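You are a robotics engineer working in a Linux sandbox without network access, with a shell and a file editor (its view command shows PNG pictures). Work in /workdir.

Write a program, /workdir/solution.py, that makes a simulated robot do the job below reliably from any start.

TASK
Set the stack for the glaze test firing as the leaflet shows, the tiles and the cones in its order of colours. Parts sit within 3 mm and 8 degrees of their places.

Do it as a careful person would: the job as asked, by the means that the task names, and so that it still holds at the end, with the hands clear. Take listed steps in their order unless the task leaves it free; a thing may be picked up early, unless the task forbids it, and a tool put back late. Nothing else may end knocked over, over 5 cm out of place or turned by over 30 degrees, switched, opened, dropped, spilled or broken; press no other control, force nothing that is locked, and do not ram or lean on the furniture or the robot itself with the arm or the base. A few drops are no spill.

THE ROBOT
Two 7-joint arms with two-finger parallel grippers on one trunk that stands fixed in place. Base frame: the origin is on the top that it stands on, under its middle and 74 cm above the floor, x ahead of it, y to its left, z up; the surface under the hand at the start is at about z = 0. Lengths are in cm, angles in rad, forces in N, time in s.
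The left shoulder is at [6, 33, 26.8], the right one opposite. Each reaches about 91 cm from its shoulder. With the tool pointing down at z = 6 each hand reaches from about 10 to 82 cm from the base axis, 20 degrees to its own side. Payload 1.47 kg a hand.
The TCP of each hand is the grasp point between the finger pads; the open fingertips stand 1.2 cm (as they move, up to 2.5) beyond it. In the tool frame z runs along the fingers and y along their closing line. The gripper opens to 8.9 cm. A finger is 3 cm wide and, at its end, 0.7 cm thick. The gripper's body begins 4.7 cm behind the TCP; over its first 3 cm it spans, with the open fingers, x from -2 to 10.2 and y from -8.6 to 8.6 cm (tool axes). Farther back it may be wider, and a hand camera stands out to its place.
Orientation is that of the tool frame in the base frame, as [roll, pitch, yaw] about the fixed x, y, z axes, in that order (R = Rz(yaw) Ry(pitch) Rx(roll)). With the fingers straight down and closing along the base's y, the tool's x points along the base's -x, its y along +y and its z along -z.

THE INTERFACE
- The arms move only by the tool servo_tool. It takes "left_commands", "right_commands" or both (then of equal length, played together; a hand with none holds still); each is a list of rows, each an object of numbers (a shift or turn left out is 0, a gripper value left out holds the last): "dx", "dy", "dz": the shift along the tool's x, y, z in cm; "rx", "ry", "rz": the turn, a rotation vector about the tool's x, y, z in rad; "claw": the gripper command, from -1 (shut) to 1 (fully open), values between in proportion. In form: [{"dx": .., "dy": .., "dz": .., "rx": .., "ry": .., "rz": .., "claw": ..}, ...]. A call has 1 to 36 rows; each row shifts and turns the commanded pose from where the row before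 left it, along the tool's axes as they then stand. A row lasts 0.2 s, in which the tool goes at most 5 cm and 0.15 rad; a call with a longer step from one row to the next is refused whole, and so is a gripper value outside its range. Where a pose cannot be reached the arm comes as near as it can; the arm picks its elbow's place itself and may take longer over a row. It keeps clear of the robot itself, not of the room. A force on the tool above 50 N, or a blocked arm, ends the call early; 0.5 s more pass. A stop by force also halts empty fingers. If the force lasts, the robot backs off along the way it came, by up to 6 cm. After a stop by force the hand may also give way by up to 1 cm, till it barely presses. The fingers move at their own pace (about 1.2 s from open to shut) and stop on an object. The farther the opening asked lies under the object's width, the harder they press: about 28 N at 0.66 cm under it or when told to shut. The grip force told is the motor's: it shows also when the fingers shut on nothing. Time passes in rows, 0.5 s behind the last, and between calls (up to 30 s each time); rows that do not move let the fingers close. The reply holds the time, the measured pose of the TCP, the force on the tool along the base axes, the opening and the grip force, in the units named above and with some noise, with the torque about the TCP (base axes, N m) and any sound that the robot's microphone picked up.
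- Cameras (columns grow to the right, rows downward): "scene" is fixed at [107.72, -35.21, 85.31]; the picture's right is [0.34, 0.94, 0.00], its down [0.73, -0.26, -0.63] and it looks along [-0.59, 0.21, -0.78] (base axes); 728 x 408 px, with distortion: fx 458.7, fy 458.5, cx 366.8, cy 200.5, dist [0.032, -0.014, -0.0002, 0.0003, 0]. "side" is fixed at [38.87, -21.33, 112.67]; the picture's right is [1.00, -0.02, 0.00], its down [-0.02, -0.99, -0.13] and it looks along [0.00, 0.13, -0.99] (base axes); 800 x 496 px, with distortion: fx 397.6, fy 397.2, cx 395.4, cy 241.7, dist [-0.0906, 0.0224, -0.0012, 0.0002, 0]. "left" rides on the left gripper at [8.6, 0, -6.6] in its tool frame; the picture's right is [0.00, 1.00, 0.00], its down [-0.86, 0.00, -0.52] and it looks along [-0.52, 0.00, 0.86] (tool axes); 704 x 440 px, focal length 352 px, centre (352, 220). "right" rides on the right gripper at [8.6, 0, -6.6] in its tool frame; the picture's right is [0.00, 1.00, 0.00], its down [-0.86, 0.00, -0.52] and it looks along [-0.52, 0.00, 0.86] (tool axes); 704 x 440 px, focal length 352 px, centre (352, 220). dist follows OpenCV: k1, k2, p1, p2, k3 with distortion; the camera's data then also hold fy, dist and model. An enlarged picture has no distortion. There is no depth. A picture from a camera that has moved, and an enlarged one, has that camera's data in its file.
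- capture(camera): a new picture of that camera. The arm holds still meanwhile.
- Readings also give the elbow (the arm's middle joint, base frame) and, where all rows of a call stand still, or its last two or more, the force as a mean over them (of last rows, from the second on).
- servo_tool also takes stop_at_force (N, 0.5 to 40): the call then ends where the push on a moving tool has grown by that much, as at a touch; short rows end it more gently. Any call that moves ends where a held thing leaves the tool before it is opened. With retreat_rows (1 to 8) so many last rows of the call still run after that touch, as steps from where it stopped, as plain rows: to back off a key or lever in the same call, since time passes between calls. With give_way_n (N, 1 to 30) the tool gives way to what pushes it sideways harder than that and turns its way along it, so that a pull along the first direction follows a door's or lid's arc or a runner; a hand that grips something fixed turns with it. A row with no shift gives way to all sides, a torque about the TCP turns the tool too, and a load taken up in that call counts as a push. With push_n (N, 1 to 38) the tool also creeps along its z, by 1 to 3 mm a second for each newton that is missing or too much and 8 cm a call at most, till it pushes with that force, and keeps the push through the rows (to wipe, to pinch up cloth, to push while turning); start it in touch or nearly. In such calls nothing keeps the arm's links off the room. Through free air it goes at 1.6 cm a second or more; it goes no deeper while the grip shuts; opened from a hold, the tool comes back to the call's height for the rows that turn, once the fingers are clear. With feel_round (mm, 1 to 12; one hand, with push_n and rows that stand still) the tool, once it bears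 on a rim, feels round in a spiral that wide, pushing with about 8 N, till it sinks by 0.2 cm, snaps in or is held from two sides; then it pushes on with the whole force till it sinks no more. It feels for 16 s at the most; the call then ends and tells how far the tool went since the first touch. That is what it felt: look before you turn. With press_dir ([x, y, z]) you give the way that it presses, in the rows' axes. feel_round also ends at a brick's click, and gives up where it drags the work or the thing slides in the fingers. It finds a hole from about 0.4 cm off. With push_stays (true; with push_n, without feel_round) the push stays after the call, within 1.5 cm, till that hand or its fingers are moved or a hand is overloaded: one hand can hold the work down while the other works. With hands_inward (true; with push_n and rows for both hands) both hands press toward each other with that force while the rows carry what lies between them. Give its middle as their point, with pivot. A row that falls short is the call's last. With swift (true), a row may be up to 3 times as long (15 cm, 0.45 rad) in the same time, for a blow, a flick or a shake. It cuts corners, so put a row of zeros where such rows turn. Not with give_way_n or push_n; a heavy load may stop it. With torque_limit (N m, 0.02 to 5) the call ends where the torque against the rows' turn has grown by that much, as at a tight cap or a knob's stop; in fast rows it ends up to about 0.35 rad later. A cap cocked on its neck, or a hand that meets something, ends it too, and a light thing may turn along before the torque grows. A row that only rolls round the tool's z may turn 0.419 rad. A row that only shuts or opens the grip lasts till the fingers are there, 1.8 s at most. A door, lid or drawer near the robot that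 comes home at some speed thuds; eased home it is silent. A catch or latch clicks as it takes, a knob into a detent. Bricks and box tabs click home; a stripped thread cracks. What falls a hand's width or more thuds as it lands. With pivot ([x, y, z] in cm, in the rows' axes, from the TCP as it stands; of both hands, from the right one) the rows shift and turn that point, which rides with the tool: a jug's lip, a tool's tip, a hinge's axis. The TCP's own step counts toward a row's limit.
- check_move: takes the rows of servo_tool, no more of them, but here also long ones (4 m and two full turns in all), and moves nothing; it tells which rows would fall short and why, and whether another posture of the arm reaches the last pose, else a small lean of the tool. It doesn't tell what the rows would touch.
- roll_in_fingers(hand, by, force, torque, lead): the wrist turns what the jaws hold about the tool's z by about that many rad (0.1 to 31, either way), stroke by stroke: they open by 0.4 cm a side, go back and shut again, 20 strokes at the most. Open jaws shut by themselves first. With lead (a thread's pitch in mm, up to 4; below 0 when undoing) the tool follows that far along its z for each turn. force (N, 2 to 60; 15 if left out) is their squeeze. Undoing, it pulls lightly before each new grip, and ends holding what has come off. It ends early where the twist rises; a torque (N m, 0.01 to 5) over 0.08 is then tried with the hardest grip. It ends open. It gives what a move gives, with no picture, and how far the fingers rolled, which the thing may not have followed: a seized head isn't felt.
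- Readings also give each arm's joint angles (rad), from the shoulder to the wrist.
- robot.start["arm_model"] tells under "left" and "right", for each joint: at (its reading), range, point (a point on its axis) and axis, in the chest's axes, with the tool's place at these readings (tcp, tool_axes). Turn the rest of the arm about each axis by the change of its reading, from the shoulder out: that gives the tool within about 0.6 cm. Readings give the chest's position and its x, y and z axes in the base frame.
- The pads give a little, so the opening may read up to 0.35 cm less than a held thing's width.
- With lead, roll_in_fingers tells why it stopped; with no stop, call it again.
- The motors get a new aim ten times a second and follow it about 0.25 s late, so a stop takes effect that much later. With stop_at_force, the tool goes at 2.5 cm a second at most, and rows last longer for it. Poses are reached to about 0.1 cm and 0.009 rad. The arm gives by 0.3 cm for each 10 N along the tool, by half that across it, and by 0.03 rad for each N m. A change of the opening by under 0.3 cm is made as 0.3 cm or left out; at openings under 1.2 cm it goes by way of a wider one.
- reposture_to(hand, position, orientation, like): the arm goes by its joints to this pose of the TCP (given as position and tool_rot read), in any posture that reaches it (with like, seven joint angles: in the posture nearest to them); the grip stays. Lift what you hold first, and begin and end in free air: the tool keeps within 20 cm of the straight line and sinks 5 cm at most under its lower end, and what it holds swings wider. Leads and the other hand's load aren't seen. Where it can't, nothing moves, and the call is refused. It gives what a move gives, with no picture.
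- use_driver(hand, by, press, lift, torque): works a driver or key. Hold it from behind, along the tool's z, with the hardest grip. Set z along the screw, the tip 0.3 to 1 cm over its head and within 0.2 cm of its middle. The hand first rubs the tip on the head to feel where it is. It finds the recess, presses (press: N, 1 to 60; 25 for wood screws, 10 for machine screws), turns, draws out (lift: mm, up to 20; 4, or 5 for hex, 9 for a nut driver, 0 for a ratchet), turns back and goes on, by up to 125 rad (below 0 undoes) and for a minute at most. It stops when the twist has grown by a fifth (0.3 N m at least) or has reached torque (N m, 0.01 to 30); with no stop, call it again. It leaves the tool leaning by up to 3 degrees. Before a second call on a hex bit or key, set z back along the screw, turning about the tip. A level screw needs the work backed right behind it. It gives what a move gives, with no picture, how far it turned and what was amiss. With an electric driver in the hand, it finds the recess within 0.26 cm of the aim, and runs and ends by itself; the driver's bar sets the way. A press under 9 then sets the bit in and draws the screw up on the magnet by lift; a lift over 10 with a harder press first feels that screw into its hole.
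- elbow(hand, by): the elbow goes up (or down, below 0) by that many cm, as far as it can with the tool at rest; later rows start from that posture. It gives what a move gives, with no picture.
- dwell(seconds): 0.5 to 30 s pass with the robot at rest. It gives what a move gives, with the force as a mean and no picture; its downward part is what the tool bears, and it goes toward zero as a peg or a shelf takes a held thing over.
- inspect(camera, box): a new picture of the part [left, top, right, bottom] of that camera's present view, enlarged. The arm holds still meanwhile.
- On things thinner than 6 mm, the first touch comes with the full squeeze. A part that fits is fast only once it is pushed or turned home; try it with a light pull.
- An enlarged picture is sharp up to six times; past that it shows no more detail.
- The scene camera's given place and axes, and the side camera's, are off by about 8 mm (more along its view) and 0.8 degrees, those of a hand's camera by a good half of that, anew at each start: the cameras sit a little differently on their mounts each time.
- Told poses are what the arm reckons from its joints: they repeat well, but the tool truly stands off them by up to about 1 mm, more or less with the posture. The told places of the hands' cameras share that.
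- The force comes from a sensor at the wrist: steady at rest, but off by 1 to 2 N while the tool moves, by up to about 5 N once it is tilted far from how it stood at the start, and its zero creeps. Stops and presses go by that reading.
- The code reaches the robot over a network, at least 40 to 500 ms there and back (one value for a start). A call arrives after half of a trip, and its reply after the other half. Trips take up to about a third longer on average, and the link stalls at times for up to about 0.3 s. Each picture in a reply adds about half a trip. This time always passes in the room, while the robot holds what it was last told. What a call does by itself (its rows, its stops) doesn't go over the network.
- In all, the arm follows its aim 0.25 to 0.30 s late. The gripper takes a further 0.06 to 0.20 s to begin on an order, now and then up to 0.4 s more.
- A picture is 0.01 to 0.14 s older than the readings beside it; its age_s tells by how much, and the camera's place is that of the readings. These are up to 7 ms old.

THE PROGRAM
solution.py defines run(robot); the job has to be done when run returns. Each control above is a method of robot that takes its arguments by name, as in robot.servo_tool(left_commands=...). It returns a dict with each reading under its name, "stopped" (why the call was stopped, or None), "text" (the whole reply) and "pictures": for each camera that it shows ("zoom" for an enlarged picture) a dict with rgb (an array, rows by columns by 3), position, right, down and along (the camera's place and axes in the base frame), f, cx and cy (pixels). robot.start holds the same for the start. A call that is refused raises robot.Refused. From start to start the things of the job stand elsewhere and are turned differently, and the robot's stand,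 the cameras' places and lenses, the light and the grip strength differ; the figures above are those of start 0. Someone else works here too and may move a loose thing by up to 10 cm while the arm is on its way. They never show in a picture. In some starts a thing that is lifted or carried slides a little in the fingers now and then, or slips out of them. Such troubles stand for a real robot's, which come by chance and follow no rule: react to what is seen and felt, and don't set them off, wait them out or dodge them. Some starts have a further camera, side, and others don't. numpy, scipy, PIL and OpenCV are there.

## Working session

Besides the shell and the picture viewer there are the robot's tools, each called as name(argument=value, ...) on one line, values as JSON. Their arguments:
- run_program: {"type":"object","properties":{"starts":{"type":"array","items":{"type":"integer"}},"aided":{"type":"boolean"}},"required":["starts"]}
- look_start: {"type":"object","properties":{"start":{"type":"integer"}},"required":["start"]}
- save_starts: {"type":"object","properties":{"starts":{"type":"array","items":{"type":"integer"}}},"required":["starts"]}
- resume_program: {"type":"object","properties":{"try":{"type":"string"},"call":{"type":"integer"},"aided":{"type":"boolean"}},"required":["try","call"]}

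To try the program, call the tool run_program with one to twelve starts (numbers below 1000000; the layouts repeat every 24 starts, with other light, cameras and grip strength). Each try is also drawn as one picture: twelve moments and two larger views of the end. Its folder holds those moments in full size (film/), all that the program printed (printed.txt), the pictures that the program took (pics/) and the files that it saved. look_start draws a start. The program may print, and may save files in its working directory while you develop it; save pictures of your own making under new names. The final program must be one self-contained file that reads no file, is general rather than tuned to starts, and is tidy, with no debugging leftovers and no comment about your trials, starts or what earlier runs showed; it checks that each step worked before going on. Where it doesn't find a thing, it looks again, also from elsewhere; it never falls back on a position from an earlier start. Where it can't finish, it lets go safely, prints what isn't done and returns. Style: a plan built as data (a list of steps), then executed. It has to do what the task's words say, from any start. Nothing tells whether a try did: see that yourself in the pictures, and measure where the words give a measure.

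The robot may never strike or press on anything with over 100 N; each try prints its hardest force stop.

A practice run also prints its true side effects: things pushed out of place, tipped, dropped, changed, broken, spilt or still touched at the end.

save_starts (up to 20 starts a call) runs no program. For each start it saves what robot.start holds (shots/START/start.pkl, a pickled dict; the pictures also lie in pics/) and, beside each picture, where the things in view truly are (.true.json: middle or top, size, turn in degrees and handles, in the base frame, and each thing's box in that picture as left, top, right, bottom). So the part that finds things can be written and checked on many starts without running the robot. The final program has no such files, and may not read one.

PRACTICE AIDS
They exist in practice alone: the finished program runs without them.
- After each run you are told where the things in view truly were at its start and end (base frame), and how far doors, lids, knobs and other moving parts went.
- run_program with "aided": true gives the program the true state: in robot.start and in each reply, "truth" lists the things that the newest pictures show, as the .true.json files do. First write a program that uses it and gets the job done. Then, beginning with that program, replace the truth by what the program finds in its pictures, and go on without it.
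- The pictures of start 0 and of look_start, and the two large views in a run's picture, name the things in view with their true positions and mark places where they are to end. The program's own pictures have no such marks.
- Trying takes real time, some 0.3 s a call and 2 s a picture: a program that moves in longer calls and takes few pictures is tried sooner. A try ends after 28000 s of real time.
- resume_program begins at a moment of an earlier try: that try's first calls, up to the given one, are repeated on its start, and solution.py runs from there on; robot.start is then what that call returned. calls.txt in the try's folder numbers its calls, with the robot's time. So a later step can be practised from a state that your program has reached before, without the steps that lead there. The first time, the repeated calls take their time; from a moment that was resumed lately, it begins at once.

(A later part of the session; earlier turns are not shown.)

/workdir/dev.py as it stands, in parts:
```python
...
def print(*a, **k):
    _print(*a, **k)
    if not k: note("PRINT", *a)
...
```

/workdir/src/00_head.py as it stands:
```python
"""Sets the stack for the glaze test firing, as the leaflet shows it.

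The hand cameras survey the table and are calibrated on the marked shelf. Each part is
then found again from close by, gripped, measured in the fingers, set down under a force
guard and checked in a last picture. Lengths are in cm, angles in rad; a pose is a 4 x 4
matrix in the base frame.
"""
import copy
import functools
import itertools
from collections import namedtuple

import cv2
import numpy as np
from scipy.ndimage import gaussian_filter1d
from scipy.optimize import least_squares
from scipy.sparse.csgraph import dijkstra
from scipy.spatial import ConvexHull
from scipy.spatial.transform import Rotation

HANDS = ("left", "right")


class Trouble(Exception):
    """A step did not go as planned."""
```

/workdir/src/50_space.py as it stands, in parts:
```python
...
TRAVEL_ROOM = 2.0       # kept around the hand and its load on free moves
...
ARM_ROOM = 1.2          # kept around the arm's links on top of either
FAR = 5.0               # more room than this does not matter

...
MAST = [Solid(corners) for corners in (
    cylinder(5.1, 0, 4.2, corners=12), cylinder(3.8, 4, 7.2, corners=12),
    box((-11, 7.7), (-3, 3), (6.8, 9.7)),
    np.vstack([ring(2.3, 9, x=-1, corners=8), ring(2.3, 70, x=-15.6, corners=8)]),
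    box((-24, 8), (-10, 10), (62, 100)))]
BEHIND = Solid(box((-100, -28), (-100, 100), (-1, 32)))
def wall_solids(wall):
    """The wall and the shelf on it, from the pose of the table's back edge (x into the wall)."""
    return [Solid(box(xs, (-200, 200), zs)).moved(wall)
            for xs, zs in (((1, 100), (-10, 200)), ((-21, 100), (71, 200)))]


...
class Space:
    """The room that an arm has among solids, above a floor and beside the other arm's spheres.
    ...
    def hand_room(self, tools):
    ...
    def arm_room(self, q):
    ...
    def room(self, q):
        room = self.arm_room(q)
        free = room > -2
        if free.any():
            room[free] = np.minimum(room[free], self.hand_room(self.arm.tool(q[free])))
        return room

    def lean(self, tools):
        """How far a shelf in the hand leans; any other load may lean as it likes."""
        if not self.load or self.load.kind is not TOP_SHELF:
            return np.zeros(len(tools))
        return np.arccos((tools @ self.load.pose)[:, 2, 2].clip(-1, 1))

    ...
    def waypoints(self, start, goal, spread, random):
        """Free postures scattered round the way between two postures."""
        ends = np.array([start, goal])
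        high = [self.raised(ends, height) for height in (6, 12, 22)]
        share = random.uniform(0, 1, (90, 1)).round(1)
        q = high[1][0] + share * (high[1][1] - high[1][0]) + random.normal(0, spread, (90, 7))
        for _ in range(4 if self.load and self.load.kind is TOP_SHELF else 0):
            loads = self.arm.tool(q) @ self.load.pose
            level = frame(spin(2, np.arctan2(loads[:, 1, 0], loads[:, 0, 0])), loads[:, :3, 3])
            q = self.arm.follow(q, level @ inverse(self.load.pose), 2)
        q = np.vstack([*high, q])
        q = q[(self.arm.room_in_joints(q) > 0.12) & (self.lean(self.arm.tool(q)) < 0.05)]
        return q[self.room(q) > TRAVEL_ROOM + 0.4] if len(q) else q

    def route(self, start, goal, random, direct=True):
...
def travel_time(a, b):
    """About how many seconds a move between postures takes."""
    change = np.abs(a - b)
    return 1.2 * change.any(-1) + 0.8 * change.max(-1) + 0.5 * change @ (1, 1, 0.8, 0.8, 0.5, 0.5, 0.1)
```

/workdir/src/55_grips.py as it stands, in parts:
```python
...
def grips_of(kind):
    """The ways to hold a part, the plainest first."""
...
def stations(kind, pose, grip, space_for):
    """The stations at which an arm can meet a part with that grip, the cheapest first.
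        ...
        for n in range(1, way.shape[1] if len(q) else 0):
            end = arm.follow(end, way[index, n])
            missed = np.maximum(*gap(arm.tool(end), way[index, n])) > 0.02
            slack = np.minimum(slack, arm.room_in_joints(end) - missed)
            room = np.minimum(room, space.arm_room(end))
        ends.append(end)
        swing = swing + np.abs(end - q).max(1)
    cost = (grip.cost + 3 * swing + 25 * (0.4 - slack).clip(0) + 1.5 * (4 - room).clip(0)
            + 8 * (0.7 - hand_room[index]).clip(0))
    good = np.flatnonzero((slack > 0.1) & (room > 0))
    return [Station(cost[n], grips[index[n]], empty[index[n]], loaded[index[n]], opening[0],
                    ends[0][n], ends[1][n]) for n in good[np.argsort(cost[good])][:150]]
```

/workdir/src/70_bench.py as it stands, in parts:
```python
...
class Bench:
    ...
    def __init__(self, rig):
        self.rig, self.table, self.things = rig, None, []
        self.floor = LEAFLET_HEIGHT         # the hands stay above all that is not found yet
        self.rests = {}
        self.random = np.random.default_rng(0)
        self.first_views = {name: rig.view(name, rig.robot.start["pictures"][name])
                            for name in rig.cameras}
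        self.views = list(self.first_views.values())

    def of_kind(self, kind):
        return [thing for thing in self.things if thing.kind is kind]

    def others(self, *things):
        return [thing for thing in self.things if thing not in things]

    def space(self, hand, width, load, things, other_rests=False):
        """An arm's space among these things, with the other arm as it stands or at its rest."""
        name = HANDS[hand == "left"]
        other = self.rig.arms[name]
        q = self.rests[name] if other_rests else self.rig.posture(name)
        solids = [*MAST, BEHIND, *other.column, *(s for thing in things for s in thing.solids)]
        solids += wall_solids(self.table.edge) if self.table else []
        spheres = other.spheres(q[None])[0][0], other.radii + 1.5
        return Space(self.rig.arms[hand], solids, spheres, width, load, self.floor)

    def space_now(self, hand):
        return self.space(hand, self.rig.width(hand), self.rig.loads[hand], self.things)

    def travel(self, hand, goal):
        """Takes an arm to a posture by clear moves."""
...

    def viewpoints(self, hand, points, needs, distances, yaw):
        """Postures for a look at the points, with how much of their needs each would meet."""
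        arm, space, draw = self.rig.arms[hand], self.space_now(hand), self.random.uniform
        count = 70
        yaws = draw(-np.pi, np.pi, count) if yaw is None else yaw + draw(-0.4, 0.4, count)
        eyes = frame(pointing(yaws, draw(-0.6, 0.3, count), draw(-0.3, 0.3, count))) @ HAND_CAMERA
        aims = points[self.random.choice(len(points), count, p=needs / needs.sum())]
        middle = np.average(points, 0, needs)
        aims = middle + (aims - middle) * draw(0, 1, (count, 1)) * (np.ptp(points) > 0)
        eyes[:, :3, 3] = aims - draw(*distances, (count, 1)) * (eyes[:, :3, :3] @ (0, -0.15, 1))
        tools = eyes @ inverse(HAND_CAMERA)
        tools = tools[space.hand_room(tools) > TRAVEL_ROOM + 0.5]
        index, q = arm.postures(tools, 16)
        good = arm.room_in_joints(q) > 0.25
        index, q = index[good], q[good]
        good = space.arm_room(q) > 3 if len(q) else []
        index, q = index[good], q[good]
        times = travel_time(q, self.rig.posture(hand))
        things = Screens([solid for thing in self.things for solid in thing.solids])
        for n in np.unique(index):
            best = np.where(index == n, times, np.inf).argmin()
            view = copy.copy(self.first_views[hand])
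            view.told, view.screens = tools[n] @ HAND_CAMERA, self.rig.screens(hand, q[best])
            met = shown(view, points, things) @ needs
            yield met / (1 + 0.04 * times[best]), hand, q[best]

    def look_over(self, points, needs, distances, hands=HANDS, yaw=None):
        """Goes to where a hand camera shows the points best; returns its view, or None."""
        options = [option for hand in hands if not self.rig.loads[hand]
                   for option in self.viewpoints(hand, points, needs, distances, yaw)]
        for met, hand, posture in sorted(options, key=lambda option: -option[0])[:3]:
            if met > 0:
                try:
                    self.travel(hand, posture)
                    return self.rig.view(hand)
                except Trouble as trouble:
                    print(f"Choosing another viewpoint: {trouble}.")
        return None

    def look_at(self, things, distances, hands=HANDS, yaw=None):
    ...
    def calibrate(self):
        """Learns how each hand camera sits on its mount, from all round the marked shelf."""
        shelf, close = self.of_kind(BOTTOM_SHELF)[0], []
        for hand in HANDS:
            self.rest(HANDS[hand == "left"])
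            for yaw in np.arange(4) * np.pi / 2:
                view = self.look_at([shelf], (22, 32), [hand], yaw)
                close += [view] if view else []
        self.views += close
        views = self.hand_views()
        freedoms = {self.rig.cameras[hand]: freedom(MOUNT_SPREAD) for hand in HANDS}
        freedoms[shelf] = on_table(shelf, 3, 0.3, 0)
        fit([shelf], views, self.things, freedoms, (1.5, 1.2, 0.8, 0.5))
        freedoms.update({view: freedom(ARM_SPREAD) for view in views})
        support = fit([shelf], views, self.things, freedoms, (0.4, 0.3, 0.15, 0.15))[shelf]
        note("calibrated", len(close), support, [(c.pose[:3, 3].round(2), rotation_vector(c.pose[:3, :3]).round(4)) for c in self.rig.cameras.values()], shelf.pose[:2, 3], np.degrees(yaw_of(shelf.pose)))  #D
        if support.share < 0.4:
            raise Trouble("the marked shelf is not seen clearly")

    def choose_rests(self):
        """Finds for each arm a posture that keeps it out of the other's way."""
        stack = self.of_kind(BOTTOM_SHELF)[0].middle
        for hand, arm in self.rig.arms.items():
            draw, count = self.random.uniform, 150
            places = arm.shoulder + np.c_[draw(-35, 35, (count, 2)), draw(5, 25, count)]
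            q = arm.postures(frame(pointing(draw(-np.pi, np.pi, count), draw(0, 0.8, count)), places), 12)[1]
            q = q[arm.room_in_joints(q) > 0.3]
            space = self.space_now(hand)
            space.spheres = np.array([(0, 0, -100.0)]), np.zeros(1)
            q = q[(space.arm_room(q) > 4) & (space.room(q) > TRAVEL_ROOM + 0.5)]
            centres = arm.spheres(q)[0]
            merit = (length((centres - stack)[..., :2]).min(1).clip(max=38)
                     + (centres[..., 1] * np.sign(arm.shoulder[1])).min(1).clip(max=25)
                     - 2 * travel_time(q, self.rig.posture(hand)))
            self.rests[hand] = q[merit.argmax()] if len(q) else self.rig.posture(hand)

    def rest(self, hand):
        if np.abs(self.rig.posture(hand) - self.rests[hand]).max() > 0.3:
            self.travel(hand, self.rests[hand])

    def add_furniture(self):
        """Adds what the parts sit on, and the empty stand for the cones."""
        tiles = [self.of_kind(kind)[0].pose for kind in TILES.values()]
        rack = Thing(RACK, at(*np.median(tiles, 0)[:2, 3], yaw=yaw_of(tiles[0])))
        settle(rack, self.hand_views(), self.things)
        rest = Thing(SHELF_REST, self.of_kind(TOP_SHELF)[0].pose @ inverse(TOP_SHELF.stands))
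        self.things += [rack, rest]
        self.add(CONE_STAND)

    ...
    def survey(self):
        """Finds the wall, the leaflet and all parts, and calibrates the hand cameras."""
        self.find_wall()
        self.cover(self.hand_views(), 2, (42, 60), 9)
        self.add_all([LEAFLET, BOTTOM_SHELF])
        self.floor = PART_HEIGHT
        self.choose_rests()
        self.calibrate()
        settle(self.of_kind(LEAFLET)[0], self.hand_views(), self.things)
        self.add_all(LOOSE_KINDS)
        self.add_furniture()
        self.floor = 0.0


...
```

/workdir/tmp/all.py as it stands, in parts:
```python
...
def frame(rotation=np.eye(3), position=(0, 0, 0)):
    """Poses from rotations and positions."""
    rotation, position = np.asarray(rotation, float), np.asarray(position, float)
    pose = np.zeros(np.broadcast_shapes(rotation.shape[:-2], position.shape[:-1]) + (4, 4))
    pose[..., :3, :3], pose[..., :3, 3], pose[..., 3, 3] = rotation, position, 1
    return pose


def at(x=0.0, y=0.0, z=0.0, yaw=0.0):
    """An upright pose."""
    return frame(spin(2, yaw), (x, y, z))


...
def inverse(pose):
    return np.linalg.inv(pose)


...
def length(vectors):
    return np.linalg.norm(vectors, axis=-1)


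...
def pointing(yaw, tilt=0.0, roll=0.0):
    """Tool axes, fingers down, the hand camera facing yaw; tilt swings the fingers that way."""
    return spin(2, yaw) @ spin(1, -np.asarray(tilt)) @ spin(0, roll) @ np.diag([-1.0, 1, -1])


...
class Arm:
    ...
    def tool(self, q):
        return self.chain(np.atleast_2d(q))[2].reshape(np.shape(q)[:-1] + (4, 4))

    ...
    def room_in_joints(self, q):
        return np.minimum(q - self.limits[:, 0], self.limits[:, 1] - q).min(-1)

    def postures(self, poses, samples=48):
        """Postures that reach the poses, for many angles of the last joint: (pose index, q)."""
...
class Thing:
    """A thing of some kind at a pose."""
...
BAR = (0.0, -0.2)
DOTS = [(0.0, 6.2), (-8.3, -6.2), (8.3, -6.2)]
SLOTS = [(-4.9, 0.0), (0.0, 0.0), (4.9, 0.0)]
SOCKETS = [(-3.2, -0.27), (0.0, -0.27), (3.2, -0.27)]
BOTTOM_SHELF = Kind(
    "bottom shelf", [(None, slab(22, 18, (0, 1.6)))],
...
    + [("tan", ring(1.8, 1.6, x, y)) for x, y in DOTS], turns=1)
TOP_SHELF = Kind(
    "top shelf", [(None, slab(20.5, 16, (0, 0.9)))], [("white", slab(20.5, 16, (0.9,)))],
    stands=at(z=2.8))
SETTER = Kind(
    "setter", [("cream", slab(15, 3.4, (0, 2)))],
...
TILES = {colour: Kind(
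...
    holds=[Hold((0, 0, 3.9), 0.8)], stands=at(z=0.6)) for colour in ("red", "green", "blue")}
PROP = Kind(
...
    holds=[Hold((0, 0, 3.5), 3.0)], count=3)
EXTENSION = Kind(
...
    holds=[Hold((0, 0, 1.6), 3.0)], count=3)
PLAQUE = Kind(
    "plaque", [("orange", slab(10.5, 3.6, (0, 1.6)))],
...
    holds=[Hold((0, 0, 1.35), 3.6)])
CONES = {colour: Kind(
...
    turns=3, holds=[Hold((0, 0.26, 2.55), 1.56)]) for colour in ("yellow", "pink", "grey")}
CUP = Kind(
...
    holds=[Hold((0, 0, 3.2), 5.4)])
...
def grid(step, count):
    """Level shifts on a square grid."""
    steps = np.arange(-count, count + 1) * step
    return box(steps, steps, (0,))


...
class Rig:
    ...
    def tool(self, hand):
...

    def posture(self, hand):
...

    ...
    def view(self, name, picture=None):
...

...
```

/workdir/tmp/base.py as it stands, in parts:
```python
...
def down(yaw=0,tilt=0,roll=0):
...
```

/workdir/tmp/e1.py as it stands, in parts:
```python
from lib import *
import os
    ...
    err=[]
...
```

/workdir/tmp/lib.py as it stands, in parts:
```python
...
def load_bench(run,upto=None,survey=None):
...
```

```bash
cd /workdir
python - <<'EOF'
s=open('src/70_bench.py').read()
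a=s.index("    def space(self, hand"); b=s.index("    def space_now(")
s=s[:a]+'''    def space(self, hand, width, load, things, alone=False):
        """An arm's space among these things; if it is alone, the other arm will make way."""
        other = self.rig.arms[other_hand(hand)]
        solids = [*MAST, BEHIND, *other.column, *(s for thing in things for s in thing.solids)]
        solids += wall_solids(self.table.edge) if self.table else []
        spheres = other.spheres(self.rig.posture(other_hand(hand))[None])[0][0], other.radii + 1.5
        if alone:
            spheres = other.shoulder[None], np.array([16.0])
        return Space(self.rig.arms[hand], solids, spheres, width, load, self.floor)

'''+s[b:]
a=s.index("    def choose_rests(self):"); b=s.index("    def add_furniture(")
s=s[:a]+s[b:]
s=s.replace("        self.choose_rests()\n","")
s=s.replace("        self.rests = {}\n","")
s=s.replace('''            self.rest(HANDS[hand == "left"])
''','''            self.make_way(other_hand(hand), shelf.middle + grid(12, 1) + (0, 0, 35))
''')
s=s.replace('''    def viewpoints(self''','''    def make_way(self, hand, points):
        """Moves an arm well clear of the points, unless it is so already."""
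        arm, draw, count = self.rig.arms[hand], self.random.uniform, 200
        places = arm.shoulder + np.c_[draw(-35, 40, (count, 2)), draw(5, 25, count)]
        tools = frame(pointing(draw(-np.pi, np.pi, count), draw(0, 0.6, count)), places)
        q, now = arm.postures(tools, 12)[1], self.rig.posture(hand)
        q = np.vstack([now, q[(arm.room_in_joints(q) > 0.3) & (np.abs(q[:, 1]) < LOW_ELBOW)]])
        centres = arm.spheres(q)[0][:, arm.links > 2]
        apart = cKDTree(points).query(centres)[0].min(1)
        if apart[0] > 22:
            return
        merit = apart.clip(max=32) - 2 * travel_time(q, now)
        order = np.flatnonzero(apart > apart[0] + 1)
        order = order[np.argsort(-merit[order])][:300]
        space = self.space_now(hand)
        order = order[(space.arm_room(q[order]) > 3.5) & (space.room(q[order]) > TRAVEL_ROOM + 0.5)]
        for n in order[:12:2]:
            if space.route(now, q[n], self.random):
                self.travel(hand, q[n])
                return

    def viewpoints(self''')
s=s.replace("        good = arm.room_in_joints(q) > 0.25\n","        good = (arm.room_in_joints(q) > 0.25) & (np.abs(q[:, 1]) < LOW_ELBOW)\n")
s=s.replace('''        for met, hand, posture in sorted(options, key=lambda option: -option[0])[:3]:
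            if met > 0:
                try:
                    self.travel(hand, posture)
                    return self.rig.view(hand)
                except Trouble as trouble:
                    print(f"Choosing another viewpoint: {trouble}.")
        return None
''','''        for met, hand, posture in sorted(options, key=lambda option: -option[0])[:6]:
            if met > 0 and self.space_now(hand).route(self.rig.posture(hand), posture, self.random):
                try:
                    self.travel(hand, posture)
                    return self.rig.view(hand)
                except Trouble as trouble:
                    print(f"Choosing another viewpoint: {trouble}.")
        return None
''')
open('src/70_bench.py','w').write(s)

s=open('src/00_head.py').read()
s=s.replace("from scipy.spatial import ConvexHull","from scipy.spatial import ConvexHull, cKDTree")
s=s.replace("from scipy.optimize import least_squares\nfrom scipy.sparse.csgraph import dijkstra\n","")
s=s.replace('''class Trouble''','''def other_hand(hand):
    return HANDS[hand == "left"]


class Trouble''')
open('src/00_head.py','w').write(s)

s=open('src/50_space.py').read()
s=s.replace('''FAR = 5.0  ''','''LOW_ELBOW = 1.2         # past this lean of the upper arm the robot raises its elbow by itself
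FAR = 5.0  ''')
s=s.replace('''        q = q[(self.arm.room_in_joints(q) > 0.12) & (self.lean(self.arm.tool(q)) < 0.05)]
''','''        q = q[(self.arm.room_in_joints(q) > 0.12) & (self.lean(self.arm.tool(q)) < 0.05)
              & (np.abs(q[:, 1]) < max(LOW_ELBOW, *np.abs(ends[:, 1])))]
''')
open('src/50_space.py','w').write(s)

s=open('src/55_grips.py').read()
s=s.replace('''            + 8 * (0.7 - hand_room[index]).clip(0))''','''            + 8 * (0.7 - hand_room[index]).clip(0) + 15 * (np.abs(q[:, 1]) - LOW_ELBOW).clip(0))''')
open('src/55_grips.py','w').write(s)

open('src/75_planner.py','w').write('''# ---------------------------------------------------------------------- planning a transfer

# way holds the postures that the arm will pass through.
Transfer = namedtuple("Transfer", "cost hand source target way")


def spaces_for(bench, hand, things, alone):
    return lambda width, load, also: bench.space(hand, width, load, things + also, alone)


def candidates(bench, thing, goal, things):
    """The cheapest pairs of stations at which one arm can take a thing and set it down."""
    options = []
    for grip, hand in itertools.product(grips_of(thing.kind), HANDS):
        if len(options) > 12 and grip.cost + 12 > min(option.cost for option in options):
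            break
        space_for = spaces_for(bench, hand, things, True)
        sources = stations(thing.kind, thing.pose, grip, space_for)
        targets = stations(thing.kind, goal, grip, space_for) if sources else []
        if targets:
            starts, ends = (np.array([s.loaded_posture for s in group]) for group in (sources, targets))
            reach = [s.cost + 0.6 * travel_time(s.empty_posture, bench.rig.posture(hand)) for s in sources]
            costs = travel_time(starts[:, None], ends) + np.c_[reach] + [t.cost for t in targets]
            for _ in range(5):
                i, j = np.unravel_index(costs.argmin(), costs.shape)
                if costs[i, j] < np.inf:
                    options.append(Transfer(costs[i, j], hand, sources[i], targets[j], None))
                costs[np.ix_(length(starts - starts[i]) < 1.5, length(ends - ends[j]) < 1.5)] = np.inf
    return sorted(options, key=lambda option: option.cost)


def plan_transfer(bench, thing, goal, things):
    """The cheapest transfer of a thing among the others for which there are clear routes."""
    for option in candidates(bench, thing, goal, things)[:14]:
        _, hand, source, target, _ = option
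        load = Thing(thing.kind, inverse(source.grip.tool))
        legs = [(bench.space(hand, source.grip.width, load, things, True),
                 source.loaded_posture, target.loaded_posture),
                (bench.space(hand, source.opening, None, things + [thing], True),
                 bench.rig.posture(hand), source.empty_posture)]
        way = []
        for space, start, end in legs:
            route = space.route(start, end, bench.random)
            if not route:
                break
            way += [np.linspace(a, b, 8) for a, b in itertools.pairwise([start, *route])]
        else:
            return option._replace(way=np.vstack(way))
    return None


''')
EOF
cat > tmp/t22.py <<'EOF'
from lib import *
def plan(b):
    B=b.of_kind(BOTTOM_SHELF)[0].pose
    P=[(SETTER,at(*BAR,1.6))]+[(TILES[c],at(*BAR,1.6)@at(*s,.6)) for c,s in zip(('blue','green','red'),SLOTS)]+[(PROP,at(*d,1.6)) for d in DOTS]+[(EXTENSION,at(*d,6.6)) for d in DOTS]+[(TOP_SHELF,at(z=9.4)),(PLAQUE,at(-2,-3.6,10.3))]+[(CONES[c],at(-2,-3.6,10.3)@at(*s,.5)) for c,s in zip(('yellow','pink','grey'),SOCKETS)]+[(CUP,at(2,3,10.3))]
    return [(k,B@p) for k,p in P]
if __name__=='__main__':
  for run in sys.argv[1:]:
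    b=load_bench(run);done=[];out=[];t0=time.time()
    for k,goal in plan(b):
        th=[t for t in b.of_kind(k) if t not in done][0];done.append(th)
        tr=plan_transfer(b,th,goal,b.others(th))
        if tr:
            tilt=np.degrees(np.arcsin(np.clip(tr.source.grip.tool[2,0],-1,1)))
            out.append(f'{k.name[:3]}:{tr.hand[0]}{tr.cost:.0f}/{tilt:.0f}')
            b.rig.readings[tr.hand+'_joint angles']=tr.target.empty_posture*b.rig.arms[tr.hand].sign
        else: out.append(f'{k.name[:3]}:NONE')
        th.pose=goal
    print(run[4:],' '.join(out),round(time.time()-t0),flush=True)
EOF
(python tmp/t22.py 009_start{0,1,2,3,4,5} > tmp/o1.txt 2>&1 &  python tmp/t22.py 009_start{6,7,8,10,11} > tmp/o2.txt 2>&1; wait; cat tmp/o1.txt tmp/o2.txt)
```

```text
start0 set:r15/0 blu:r13/-15 gre:r10/0 red:l18/0 pro:r9/0 pro:r13/0 pro:l13/0 ext:r10/0 ext:r16/-15 ext:l30/15 top:NONE pla:r13/0 yel:NONE pin:NONE gre:r12/0 cup:r7/0 22
start1 set:l12/0 blu:l6/0 gre:l6/0 red:l10/0 pro:r8/0 pro:l13/-15 pro:l11/0 ext:l14/0 ext:r8/0 ext:l27/-15 top:NONE pla:r22/0 yel:r17/0 pin:r21/0 gre:NONE cup:l11/-15 26
start2 set:l13/0 blu:l7/0 gre:l7/0 red:l7/0 pro:l13/-15 pro:l12/0 pro:l8/0 ext:l14/0 ext:r8/0 ext:l20/-15 top:NONE pla:r18/0 yel:NONE pin:r16/0 gre:NONE cup:l7/0 21
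start3 set:r16/0 blu:r8/0 gre:r7/0 red:l9/0 pro:r11/0 pro:l6/0 pro:l10/-15 ext:r9/0 ext:r7/0 ext:l14/0 top:NONE pla:r27/0 yel:r20/0 pin:r19/0 gre:r16/0 cup:l13/-15 24
start4 set:l15/0 blu:l7/0 gre:l6/0 red:l11/0 pro:l11/-15 pro:l7/0 pro:r13/0 ext:r10/0 ext:l11/0 ext:r16/0 top:NONE pla:NONE yel:r13/0 pin:r18/0 gre:r15/0 cup:l13/-15 20
start5 set:l13/0 blu:l7/0 gre:l7/0 red:l11/0 pro:l16/-30 pro:l11/-15 pro:l12/-15 ext:l14/0 ext:r17/0 ext:l11/0 top:NONE pla:r19/0 yel:r20/0 pin:r12/0 gre:r20/0 cup:l7/0 18
start6 set:l14/0 blu:l9/0 gre:l6/0 red:l9/0 pro:l5/0 pro:r9/0 pro:l10/-15 ext:l18/15 ext:l12/0 ext:l27/-15 top:NONE pla:r21/0 yel:l15/0 pin:l16/0 gre:r16/0 cup:l14/-15 23
start7 set:l13/0 blu:r9/0 gre:r7/0 red:l7/0 pro:r9/-15 pro:r13/-15 pro:l7/0 ext:l21/-15 ext:r8/0 ext:l12/0 top:NONE pla:r18/0 yel:r13/0 pin:r13/0 gre:NONE cup:l10/-15 21
start8 set:l13/0 blu:r9/0 gre:r6/0 red:r7/0 pro:l5/0 pro:r7/0 pro:r6/0 ext:r8/0 ext:l14/-15 ext:r10/0 top:NONE pla:r14/0 yel:NONE pin:NONE gre:NONE cup:r7/0 17
start10 set:r10/0 blu:r9/0 gre:r6/0 red:r9/0 pro:r6/0 pro:l11/0 pro:l15/-30 ext:r7/0 ext:r18/-15 ext:NONE top:NONE pla:r14/0 yel:r13/0 pin:r12/0 gre:NONE cup:r13/-30 19
start11 set:l13/0 blu:l7/0 gre:l7/0 red:l7/0 pro:l9/-15 pro:l13/-15 pro:l9/0 ext:l17/-15 ext:l20/-15 ext:l11/0 top:NONE pla:NONE yel:r20/0 pin:r28/0 gre:r16/0 cup:l10/0 23
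```

```bash
cd /workdir && ls && wc -l src/*.py && cat src/00_head.py src/10_geometry.py src/20_arm.py src/30_parts.py
```

```text
build.py
dev.py
pics
runs
shots
solution.py
src
start0
tmp
   29 src/00_head.py
  119 src/10_geometry.py
  169 src/20_arm.py
  115 src/30_parts.py
  154 src/40_view.py
  226 src/45_fit.py
  190 src/50_space.py
  114 src/55_grips.py
   77 src/60_rig.py
   58 src/65_table.py
  280 src/70_bench.py
   51 src/75_planner.py
    8 src/99_run.py
 1590 total
"""Sets the stack for the glaze test firing, as the leaflet shows it.

The hand cameras survey the table and are calibrated on the marked shelf. Each part is
then found again from close by, gripped, measured in the fingers, set down under a force
guard and checked in a last picture. Lengths are in cm, angles in rad; a pose is a 4 x 4
matrix in the base frame.
"""
import copy
import functools
import itertools
from collections import namedtuple

import cv2
import numpy as np
from scipy.ndimage import gaussian_filter1d
from scipy.spatial import ConvexHull, cKDTree
from scipy.spatial.transform import Rotation

HANDS = ("left", "right")


def other_hand(hand):
    return HANDS[hand == "left"]


class Trouble(Exception):
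    """A step did not go as planned."""


# ---------------------------------------------------------------------------- geometry

def spin(axis, angle):
    """Rotation matrices about the x (0), y (1) or z (2) axis, for an array of angles."""
    angle = np.asarray(angle, float)
    i, j = (axis + 1) % 3, (axis + 2) % 3
    matrix = np.zeros(angle.shape + (3, 3))
    matrix[..., axis, axis] = 1
    matrix[..., i, i] = matrix[..., j, j] = np.cos(angle)
    matrix[..., j, i] = np.sin(angle)
    matrix[..., i, j] = -matrix[..., j, i]
    return matrix


def frame(rotation=np.eye(3), position=(0, 0, 0)):
    """Poses from rotations and positions."""
    rotation, position = np.asarray(rotation, float), np.asarray(position, float)
    pose = np.zeros(np.broadcast_shapes(rotation.shape[:-2], position.shape[:-1]) + (4, 4))
    pose[..., :3, :3], pose[..., :3, 3], pose[..., 3, 3] = rotation, position, 1
    return pose


def at(x=0.0, y=0.0, z=0.0, yaw=0.0):
    """An upright pose."""
    return frame(spin(2, yaw), (x, y, z))


def twist(six):
    """The pose for a shift and a rotation vector."""
    return frame(cv2.Rodrigues(np.array(six[3:], float))[0], six[:3])


def inverse(pose):
    return np.linalg.inv(pose)


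def apply(pose, points):
    """Points (n, 3) carried by poses (..., 4, 4), as (..., n, 3)."""
    return points @ np.swapaxes(pose[..., :3, :3], -1, -2) + pose[..., None, :3, 3]


def rotation_vector(rotation):
    vectors = Rotation.from_matrix(rotation.reshape(-1, 3, 3)).as_rotvec()
    return vectors.reshape(rotation.shape[:-1])


def yaw_of(pose):
    return np.arctan2(pose[1, 0], pose[0, 0])


def wrap(angle, period=2 * np.pi):
    return (angle + period / 2) % period - period / 2


def length(vectors):
    return np.linalg.norm(vectors, axis=-1)


def gap(a, b):
    """The distance and the angle between poses."""
    trace = np.sum(a[..., :3, :3] * b[..., :3, :3], axis=(-1, -2))
    return length(a[..., :3, 3] - b[..., :3, 3]), np.arccos(np.clip((trace - 1) / 2, -1, 1))


def between(a, b, share):
    """The pose that share of the way from a to b."""
    turn = rotation_vector(np.swapaxes(a[..., :3, :3], -1, -2) @ b[..., :3, :3])
    part = Rotation.from_rotvec(turn.reshape(-1, 3) * share).as_matrix()
    return frame(a[..., :3, :3] @ part.reshape(turn.shape + (3,)),
                 a[..., :3, 3] + share * (b[..., :3, 3] - a[..., :3, 3]))


def pointing(yaw, tilt=0.0, roll=0.0):
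    """Tool axes, fingers down, the hand camera facing yaw; tilt swings the fingers that way."""
    return spin(2, yaw) @ spin(1, -np.asarray(tilt)) @ spin(0, roll) @ np.diag([-1.0, 1, -1])


def ring(radius, z, x=0.0, y=0.0, corners=32, start=0.0):
    angles = start + np.arange(corners) * 2 * np.pi / corners
    return np.c_[x + radius * np.cos(angles), y + radius * np.sin(angles), np.full(corners, z)]


def cylinder(radius, bottom, top, **shape):
    return np.vstack([ring(radius, bottom, **shape), ring(radius, top, **shape)])


def box(xs, ys, zs):
    return np.array(list(itertools.product(xs, ys, zs)), float)


def slab(size_x, size_y, zs, x=0.0):
    return box((x - size_x / 2, x + size_x / 2), (-size_y / 2, size_y / 2), zs)


class Solid:
    """A convex solid, kept as its corners and the planes of its faces."""

    def __init__(self, corners, planes=None):
        if planes is None:
            planes = np.unique(ConvexHull(corners).equations.round(5), axis=0)
        self.corners, self.planes = corners, planes
        self.low, self.high = corners.min(0), corners.max(0)

    def moved(self, pose):
        return Solid(apply(pose, self.corners), self.planes @ inverse(pose))

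    def distance(self, points):
        """How far the points lie outside (never too much), negative inside."""
        return (self.planes[:, :3] @ points.T + self.planes[:, 3:]).max(0)

    def hides(self, eye, points, grown=0.0):
        """Whether the line from the eye to each point passes through the solid."""
        near = (self.planes[:, :3] @ eye + self.planes[:, 3] - grown)[:, None]
        slope = self.planes[:, :3] @ (points - eye).T
        slope[np.abs(slope) < 1e-9] = 1e-9
        cross = -near / slope
        return np.where(slope < 0, cross, 0).max(0) < np.where(slope > 0, cross, 1).min(0).clip(max=1)


# --------------------------------------------------------------------------- the robot

FULL_OPENING = 8.9
# Spheres that cover the right arm, as (link, from, to, radius, count) in the axes of each
# link. The left arm is its mirror image.
ARM_SPHERES = [
    (2, (0, 7, 0), (0, 7, 11), 6.0, 3), (2, (0, 0, 12), (0, 0, 22), 5.3, 3),
    (3, (2.5, 1, 26), (5.25, 2, 29.3), 5.9, 2),
    (4, (0, -6, 0), (-7.75, -6, 7.5), 5.7, 3), (4, (-7.75, 0, 8), (-7.75, 0, 21), 5.0, 4),
    (5, (0, -4, -10), (0, -6, 0), 4.7, 3),
    (6, (0, 1, 0), (0, 1, 0), 5.0, 1), (6, (-7.6, 0, -2), (-7.6, 0, 8), 4.7, 3),
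    (7, (0, 0, -12.5), (0, 0, -7), 5.5, 2), (7, (-6, 0, -10.5), (-9.2, 0, -8.3), 2.4, 2),
    (7, (0, -4.5, -4.5), (0, 4.5, -4.5), 3.2, 2), (7, (0, -1.5, 0), (0, 1.5, 0), 3.0, 2),
]
HAND_CAMERA = frame(spin(1, -0.543) @ spin(2, np.pi / 2), (8.6, 0, -6.6))


def fingertip_reach(width):
    """How far the fingertips stand beyond the TCP at an opening."""
    return np.sqrt(5.5 ** 2 - (width / 2 - 0.9) ** 2) - 3.0


@functools.cache
def finger_solids(width):
    """Pad, finger and knuckle on either side, in tool axes."""
    tip, inner = fingertip_reach(width), width / 2
    elbow_y, elbow_z = inner + 5.25 - 0.1 * width, -3.4 - 0.4 * width
    shapes = [
        np.vstack([box((-1.6, 1.6), (inner, inner + 0.7), (tip,)),
                   box((-1.6, 1.6), (inner, inner + 1.3), (tip - 1.0, tip - 4.1))]),
        box((-1.6, 1.6), (inner + 0.5, inner + 2.0), (tip - 3.8, -4.8)),
        np.vstack([box((-0.7, 0.7), (inner + 1.5,), (tip - 4.0,)),
                   box((-0.7, 0.7), (elbow_y,), (elbow_z + 0.3, elbow_z - 0.5)),
                   box((-0.7, 0.7), (4.5,), (-5.0, elbow_z - 2.0))]),
    ]
    return [Solid(shape * (1, side, 1)) for shape in shapes for side in (1, -1)]


HAND_SOLIDS = [Solid(corners) for corners in (
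    np.vstack([slab(4.8, 9.8, (-4.8,)), slab(5.8, 10.4, (-9,)), slab(7.5, 8.8, (-15.6,))]),
    box((-5.8, -3.0), (-1.8, 1.8), (-8.2, -12.0)),
    np.vstack([box((7.5, 10.9), (-1.3, 1.3), (-6.6, -10.0)), box((3.0,), (-0.5, 0.5), (-12.8,))]),
    box((-1, 1), (-5.6, 5.6), (-15.6, -17.6)),
)]


def skin(solids, spacing):
    """Points about that far apart along all lines between the corners of the solids."""
    points = []
    for solid in solids:
        lines = [np.linspace(a, b, int(length(b - a) / spacing) + 2)
                 for a, b in itertools.combinations(solid.corners, 2)]
        inner = np.vstack(lines)
        inner = inner[solid.distance(inner) > -0.05]
        inner = np.vstack([solid.corners, inner])
        first = np.unique(np.floor(inner / spacing), axis=0, return_index=True)[1]
        points.append(inner[np.union1d(first, np.arange(len(solid.corners)))])
    return np.vstack(points)


@functools.cache
def hand_skin(width):
    """Points that cover the gripper, and the room that each should have beyond a finger's."""
    fingers = finger_solids(width)
    parts = skin(fingers[:2], 1.0), skin(fingers[2:], 1.5), skin(HAND_SOLIDS, 2.4)
    return np.vstack(parts), np.repeat([0, 0.2, 0.4], [len(part) for part in parts])


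class Arm:
    """Kinematics of one arm. Its joints turn about z, y, z, y, z, y, z when it is upright."""

    def __init__(self, start, hand):
        model = start["arm_model"][hand]
        chest = np.array(start["chest axes"]).T
        points = np.array(model["point"]) @ chest.T + start["chest position"]
        axes = np.array(model["axis"]) @ chest.T
        tool = frame(chest @ np.array(model["tool_axes"]).T,
                     chest @ model["tcp"] + start["chest position"])
        for joint in range(6, -1, -1):
            back = Rotation.from_rotvec(-model["at"][joint] * axes[joint]).as_matrix()
            undo = frame(back, points[joint] - back @ points[joint])
            points[joint:], axes[joint:] = apply(undo, points[joint:]), axes[joint:] @ back.T
            tool = undo @ tool
        self.sign = np.sign(axes.sum(1))
        self.limits = np.sort(np.array(model["range"]) * self.sign[:, None], axis=1)
        self.shoulder = points[1]
        foot = dict(x=self.shoulder[0], y=self.shoulder[1], corners=12)
        self.column = [Solid(cylinder(5.4, 0, 32.5, **foot)), Solid(cylinder(6.6, 0, 1.5, **foot)),
                       Solid(box((-10, 0), (-3, 3), (0, 5)) + self.shoulder * (1, 1, 0))]
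        self.upper, self.fore, self.wrist = (
            (b - a) * (1, 0, 1) for a, b in
            ((points[1], points[3]), (points[3], points[5]), (points[5], tool[:3, 3])))
        self.tool_axes = tool[:3, :3].round()
        self.links = np.concatenate([[s[0]] * s[4] for s in ARM_SPHERES])
        self.centres = np.vstack([np.linspace(s[1], s[2], s[4]) for s in ARM_SPHERES])
        self.centres[:, 1] *= 1 if hand == "right" else -1
        self.radii = np.concatenate([[s[3]] * s[4] for s in ARM_SPHERES])

    def chain(self, q):
        """For postures (n, 7): the axes and origin of each link, and the tool's pose."""
        turns = [spin(2, q[:, 0])]
        for joint in range(1, 7):
            turns.append(turns[-1] @ spin(1 if joint % 2 else 2, q[:, joint]))
        shoulder = np.broadcast_to(self.shoulder, (len(q), 3))
        elbow = shoulder + turns[2] @ self.upper
        wrist = elbow + turns[3] @ self.fore
        tcp = wrist + turns[5] @ self.wrist
        origins = np.stack([shoulder, shoulder, shoulder, elbow, wrist, wrist, tcp], 1)
        return np.stack(turns, 1), origins, frame(turns[6] @ self.tool_axes, tcp)

    def tool(self, q):
        return self.chain(np.atleast_2d(q))[2].reshape(np.shape(q)[:-1] + (4, 4))

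    def spheres(self, q):
        """The centres of the covering spheres (n, m, 3), and the tool's pose."""
        turns, origins, tool = self.chain(q)
        link = self.links - 1
        return origins[:, link] + np.einsum("nmij,mj->nmi", turns[:, link], self.centres), tool

    def room_in_joints(self, q):
        return np.minimum(q - self.limits[:, 0], self.limits[:, 1] - q).min(-1)

    def postures(self, poses, samples=48):
        """Postures that reach the poses, for many angles of the last joint: (pose index, q)."""
        last = np.tile(np.linspace(*self.limits[6] * 0.97, samples), len(poses))
        index = np.repeat(np.arange(len(poses)), samples)
        sixth = poses[index, :3, :3] @ self.tool_axes.T @ spin(2, -last)
        reach = poses[index, :3, 3] - sixth @ self.wrist - self.shoulder
        upper, fore = length(self.upper), length(self.fore)
        bend = (length(reach) ** 2 - upper ** 2 - fore ** 2) / (2 * upper * fore)
        index, last, sixth, reach, bend = (
            a[np.abs(bend) < 1] for a in (index, last, sixth, reach, bend))
        elbow = (np.arccos(bend) + np.arctan2(self.upper[0], self.upper[2])
                 - np.arctan2(self.fore[0], self.fore[2]))
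        span = self.upper + spin(1, elbow) @ self.fore
        lean = np.arctan2(span[:, 0], span[:, 2])
        line = (spin(2, np.arctan2(reach[:, 1], reach[:, 0]))
                @ spin(1, np.arccos(reach[:, 2] / length(reach))))
        # The elbow swivels about that line until the forearm is square to the sixth axis.
        x, y, z = np.einsum("nji,nj->in", line, sixth[:, :, 1])
        ratio = -z / (np.tan(elbow - lean) * np.hypot(x, y) + 1e-12)
        found = []
        for side, flip in itertools.product((1, -1), repeat=2):
            swivel = np.arctan2(y, x) + side * np.arccos(ratio.clip(-1, 1))
            third = line @ spin(2, swivel) @ spin(1, -lean)
            rest = np.swapaxes(third @ spin(1, elbow), 1, 2) @ sixth
            q = np.c_[np.arctan2(flip * third[:, 1, 2], flip * third[:, 0, 2]),
                      flip * np.arccos(third[:, 2, 2].clip(-1, 1)),
                      np.arctan2(flip * third[:, 2, 1], -flip * third[:, 2, 0]), elbow,
                      np.arctan2(-rest[:, 0, 1], rest[:, 1, 1]),
                      np.arctan2(-rest[:, 2, 0], rest[:, 2, 2]), last]
            good = (np.abs(ratio) < 1) & (self.room_in_joints(q) > 0.06)
            found.append((index[good], q[good]))
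        return tuple(np.concatenate(column) for column in zip(*found))

    def follow(self, q, poses, rounds=3):
        """The postures after small steps to the poses with the least joint motion."""
        for _ in range(rounds):
            turns, origins, tool = self.chain(q)
            axes = np.stack([turns[:, j, :, 1 if j % 2 else 2] for j in range(7)], 1)
            jacobian = np.concatenate([np.cross(axes, tool[:, None, :3, 3] - origins), 20 * axes], 2)
            turn = np.cross(tool[:, :3, :3], poses[:, :3, :3], axis=1).sum(2) / 2
            error = np.concatenate([poses[:, :3, 3] - tool[:, :3, 3], 20 * turn], 1)
            normal = np.swapaxes(jacobian, 1, 2) @ jacobian + 0.3 * np.eye(6)
            step = (jacobian @ np.linalg.solve(normal, error[..., None]))[..., 0]
            q = q + step.clip(-0.4, 0.4)
        return q


# --------------------------------------------------------------------------- the things

# Points along the edges of convex patches: the edge's direction, its two faces, and the
# middle, number and colour of its patch.
Edges = namedtuple("Edges", "points lines faces middles patches colours")


def edges_of(patches):
    rows = []
    for number, (colour, corners) in enumerate(patches):
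        middle = corners.mean(0)
        if np.ptp(corners[:, 2]) == 0:
            corners = np.vstack([corners, middle - (0, 0, 0.002)])
        hull = ConvexHull(corners)
        spacing = max(0.25, np.ptp(corners, axis=0).max() / 40)
        for face, k in itertools.product(range(len(hull.simplices)), range(3)):
            faces = hull.equations[[face, hull.neighbors[face, k]]]
            if face < hull.neighbors[face, k] and faces[0, :3] @ faces[1, :3] < 0.9995:
                a, b = corners[np.delete(hull.simplices[face], k)]
                count = max(1, round(length(b - a) / spacing))
                rows += [(a + (b - a) * (n + 0.5) / count, (b - a) / length(b - a), faces, middle,
                          number, colour or "") for n in range(count)]
    return Edges(*map(np.array, zip(*rows)))


# Where the jaws take a thing: a point between the pads, and its width there along y.
Hold = namedtuple("Hold", "point width")


class Kind:
    """The shape of a thing, with its origin in the middle of its foot.

    pieces and marks are (colour, corners), and bulk is what takes up room if the pieces do
    not. turns counts the turns about z that leave it the same (0: it is round); stands is its
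    pose before the job.
    """

    def __init__(self, name, pieces, marks=(), turns=2, holds=(), stands=at(), count=1, bulk=()):
        self.name, self.turns, self.holds = name, turns, holds
        self.stands, self.count = stands, count
        self.solids = [Solid(corners) for corners in bulk or [corners for _, corners in pieces]]
        self.edges = edges_of([*pieces, *marks])
        self.corners = np.vstack([corners for _, corners in pieces])
        self.height = self.corners[:, 2].max()
        self.middle = np.array([0, 0, self.height / 2])
        self.radius = length(self.corners - self.middle).max()
        self.colour, self.coloured = next(patch for patch in (*pieces, *marks) if patch[0])


class Thing:
    """A thing of some kind at a pose."""

    def __init__(self, kind, pose):
        self.kind, self.pose = kind, pose

    @property
    def middle(self):
        return self.pose[:3, :3] @ self.kind.middle + self.pose[:3, 3]

    @property
    def solids(self):
        return [solid.moved(self.pose) for solid in self.kind.solids]


def triangle(side, z, x=0.0, y=0.0):
    return ring(side / np.sqrt(3), z, x, y, corners=3, start=np.pi / 2)


BAR = (0.0, -0.2)
DOTS = [(0.0, 6.2), (-8.3, -6.2), (8.3, -6.2)]
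SLOTS = [(-4.9, 0.0), (0.0, 0.0), (4.9, 0.0)]
SOCKETS = [(-3.2, -0.27), (0.0, -0.27), (3.2, -0.27)]

BOTTOM_SHELF = Kind(
    "bottom shelf", [(None, slab(22, 18, (0, 1.6)))],
    [("white", slab(22, 18, (1.6,))), ("tan", slab(15.4, 3.8, (1.6,)) + (*BAR, 0))]
    + [("tan", ring(1.8, 1.6, x, y)) for x, y in DOTS], turns=1)
TOP_SHELF = Kind(
    "top shelf", [(None, slab(20.5, 16, (0, 0.9)))], [("white", slab(20.5, 16, (0.9,)))],
    stands=at(z=2.8))
SETTER = Kind(
    "setter", [("cream", slab(15, 3.4, (0, 2)))],
    [(None, slab(3.7, 0.9, (2.0,), x)) for x, _ in SLOTS], holds=[Hold((0, 0, 1.45), 3.4)])
TILES = {colour: Kind(
    f"{colour} tile", [(colour, slab(3.55, 0.77, (2.15, 5.95))), (None, slab(3.55, 0.77, (0, 2.15)))],
    holds=[Hold((0, 0, 3.9), 0.8)], stands=at(z=0.6)) for colour in ("red", "green", "blue")}
PROP = Kind(
    "prop", [("cream", cylinder(1.5, 0, 5)), (None, cylinder(0.72, 5, 5.85))], turns=0,
    holds=[Hold((0, 0, 3.5), 3.0)], count=3)
EXTENSION = Kind(
    "extension", [("tan", cylinder(1.5, 0, 2.8))], [(None, ring(0.78, 2.8))], turns=0,
    holds=[Hold((0, 0, 1.6), 3.0)], count=3)
PLAQUE = Kind(
    "plaque", [("orange", slab(10.5, 3.6, (0, 1.6)))],
    [(None, triangle(2.04, 1.6, x, y)) for x, y in SOCKETS], turns=1,
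    holds=[Hold((0, 0, 1.35), 3.6)])
CONES = {colour: Kind(
    f"{colour} cone", [(colour, np.vstack([triangle(1.8, 0), triangle(1.8, 2.5), triangle(0.7, 6)]))],
    turns=3, holds=[Hold((0, 0.26, 2.55), 1.56)]) for colour in ("yellow", "pink", "grey")}
CUP = Kind(
    "cup", [("teal", np.vstack([ring(2.49, 0), ring(2.72, 5.4)]))], [(None, ring(2.28, 5.4))], turns=0,
    holds=[Hold((0, 0, 3.2), 5.4)])
RACK = Kind("tile rack", [("brown", slab(18, 4.5, (0, 1.9)))])
CONE_STAND = Kind("cone stand", [("brown", slab(13, 3.8, (0, 2.3)))])
SHELF_REST = Kind("shelf rest", [("brown", slab(9.4, 10.2, (0, 2.8)))])
SHEET = np.array([(x, y, z) for x in (-21.05, 21.05) for y, z in ((0, 0.45), (15.05, 26.55))])
LEAFLET = Kind(
    "leaflet", [("white", np.vstack([SHEET, SHEET.mean(0) + (0, 0.01, 0)]))], turns=1,
    bulk=[np.vstack([SHEET, box((-21, 21), (0, 20), (0,))])])
# The sheet's axes from its top left corner, and where on it the tiles and cones are drawn.
SHEET_AXES = frame(spin(0, -2.094), SHEET[1])
DRAWN_TILES = [(24.4, 6.0), (26.0, 6.35), (27.6, 6.65)]
DRAWN_CONES = [(16.4, 23.3), (17.4, 23.45), (18.45, 23.6)]
```

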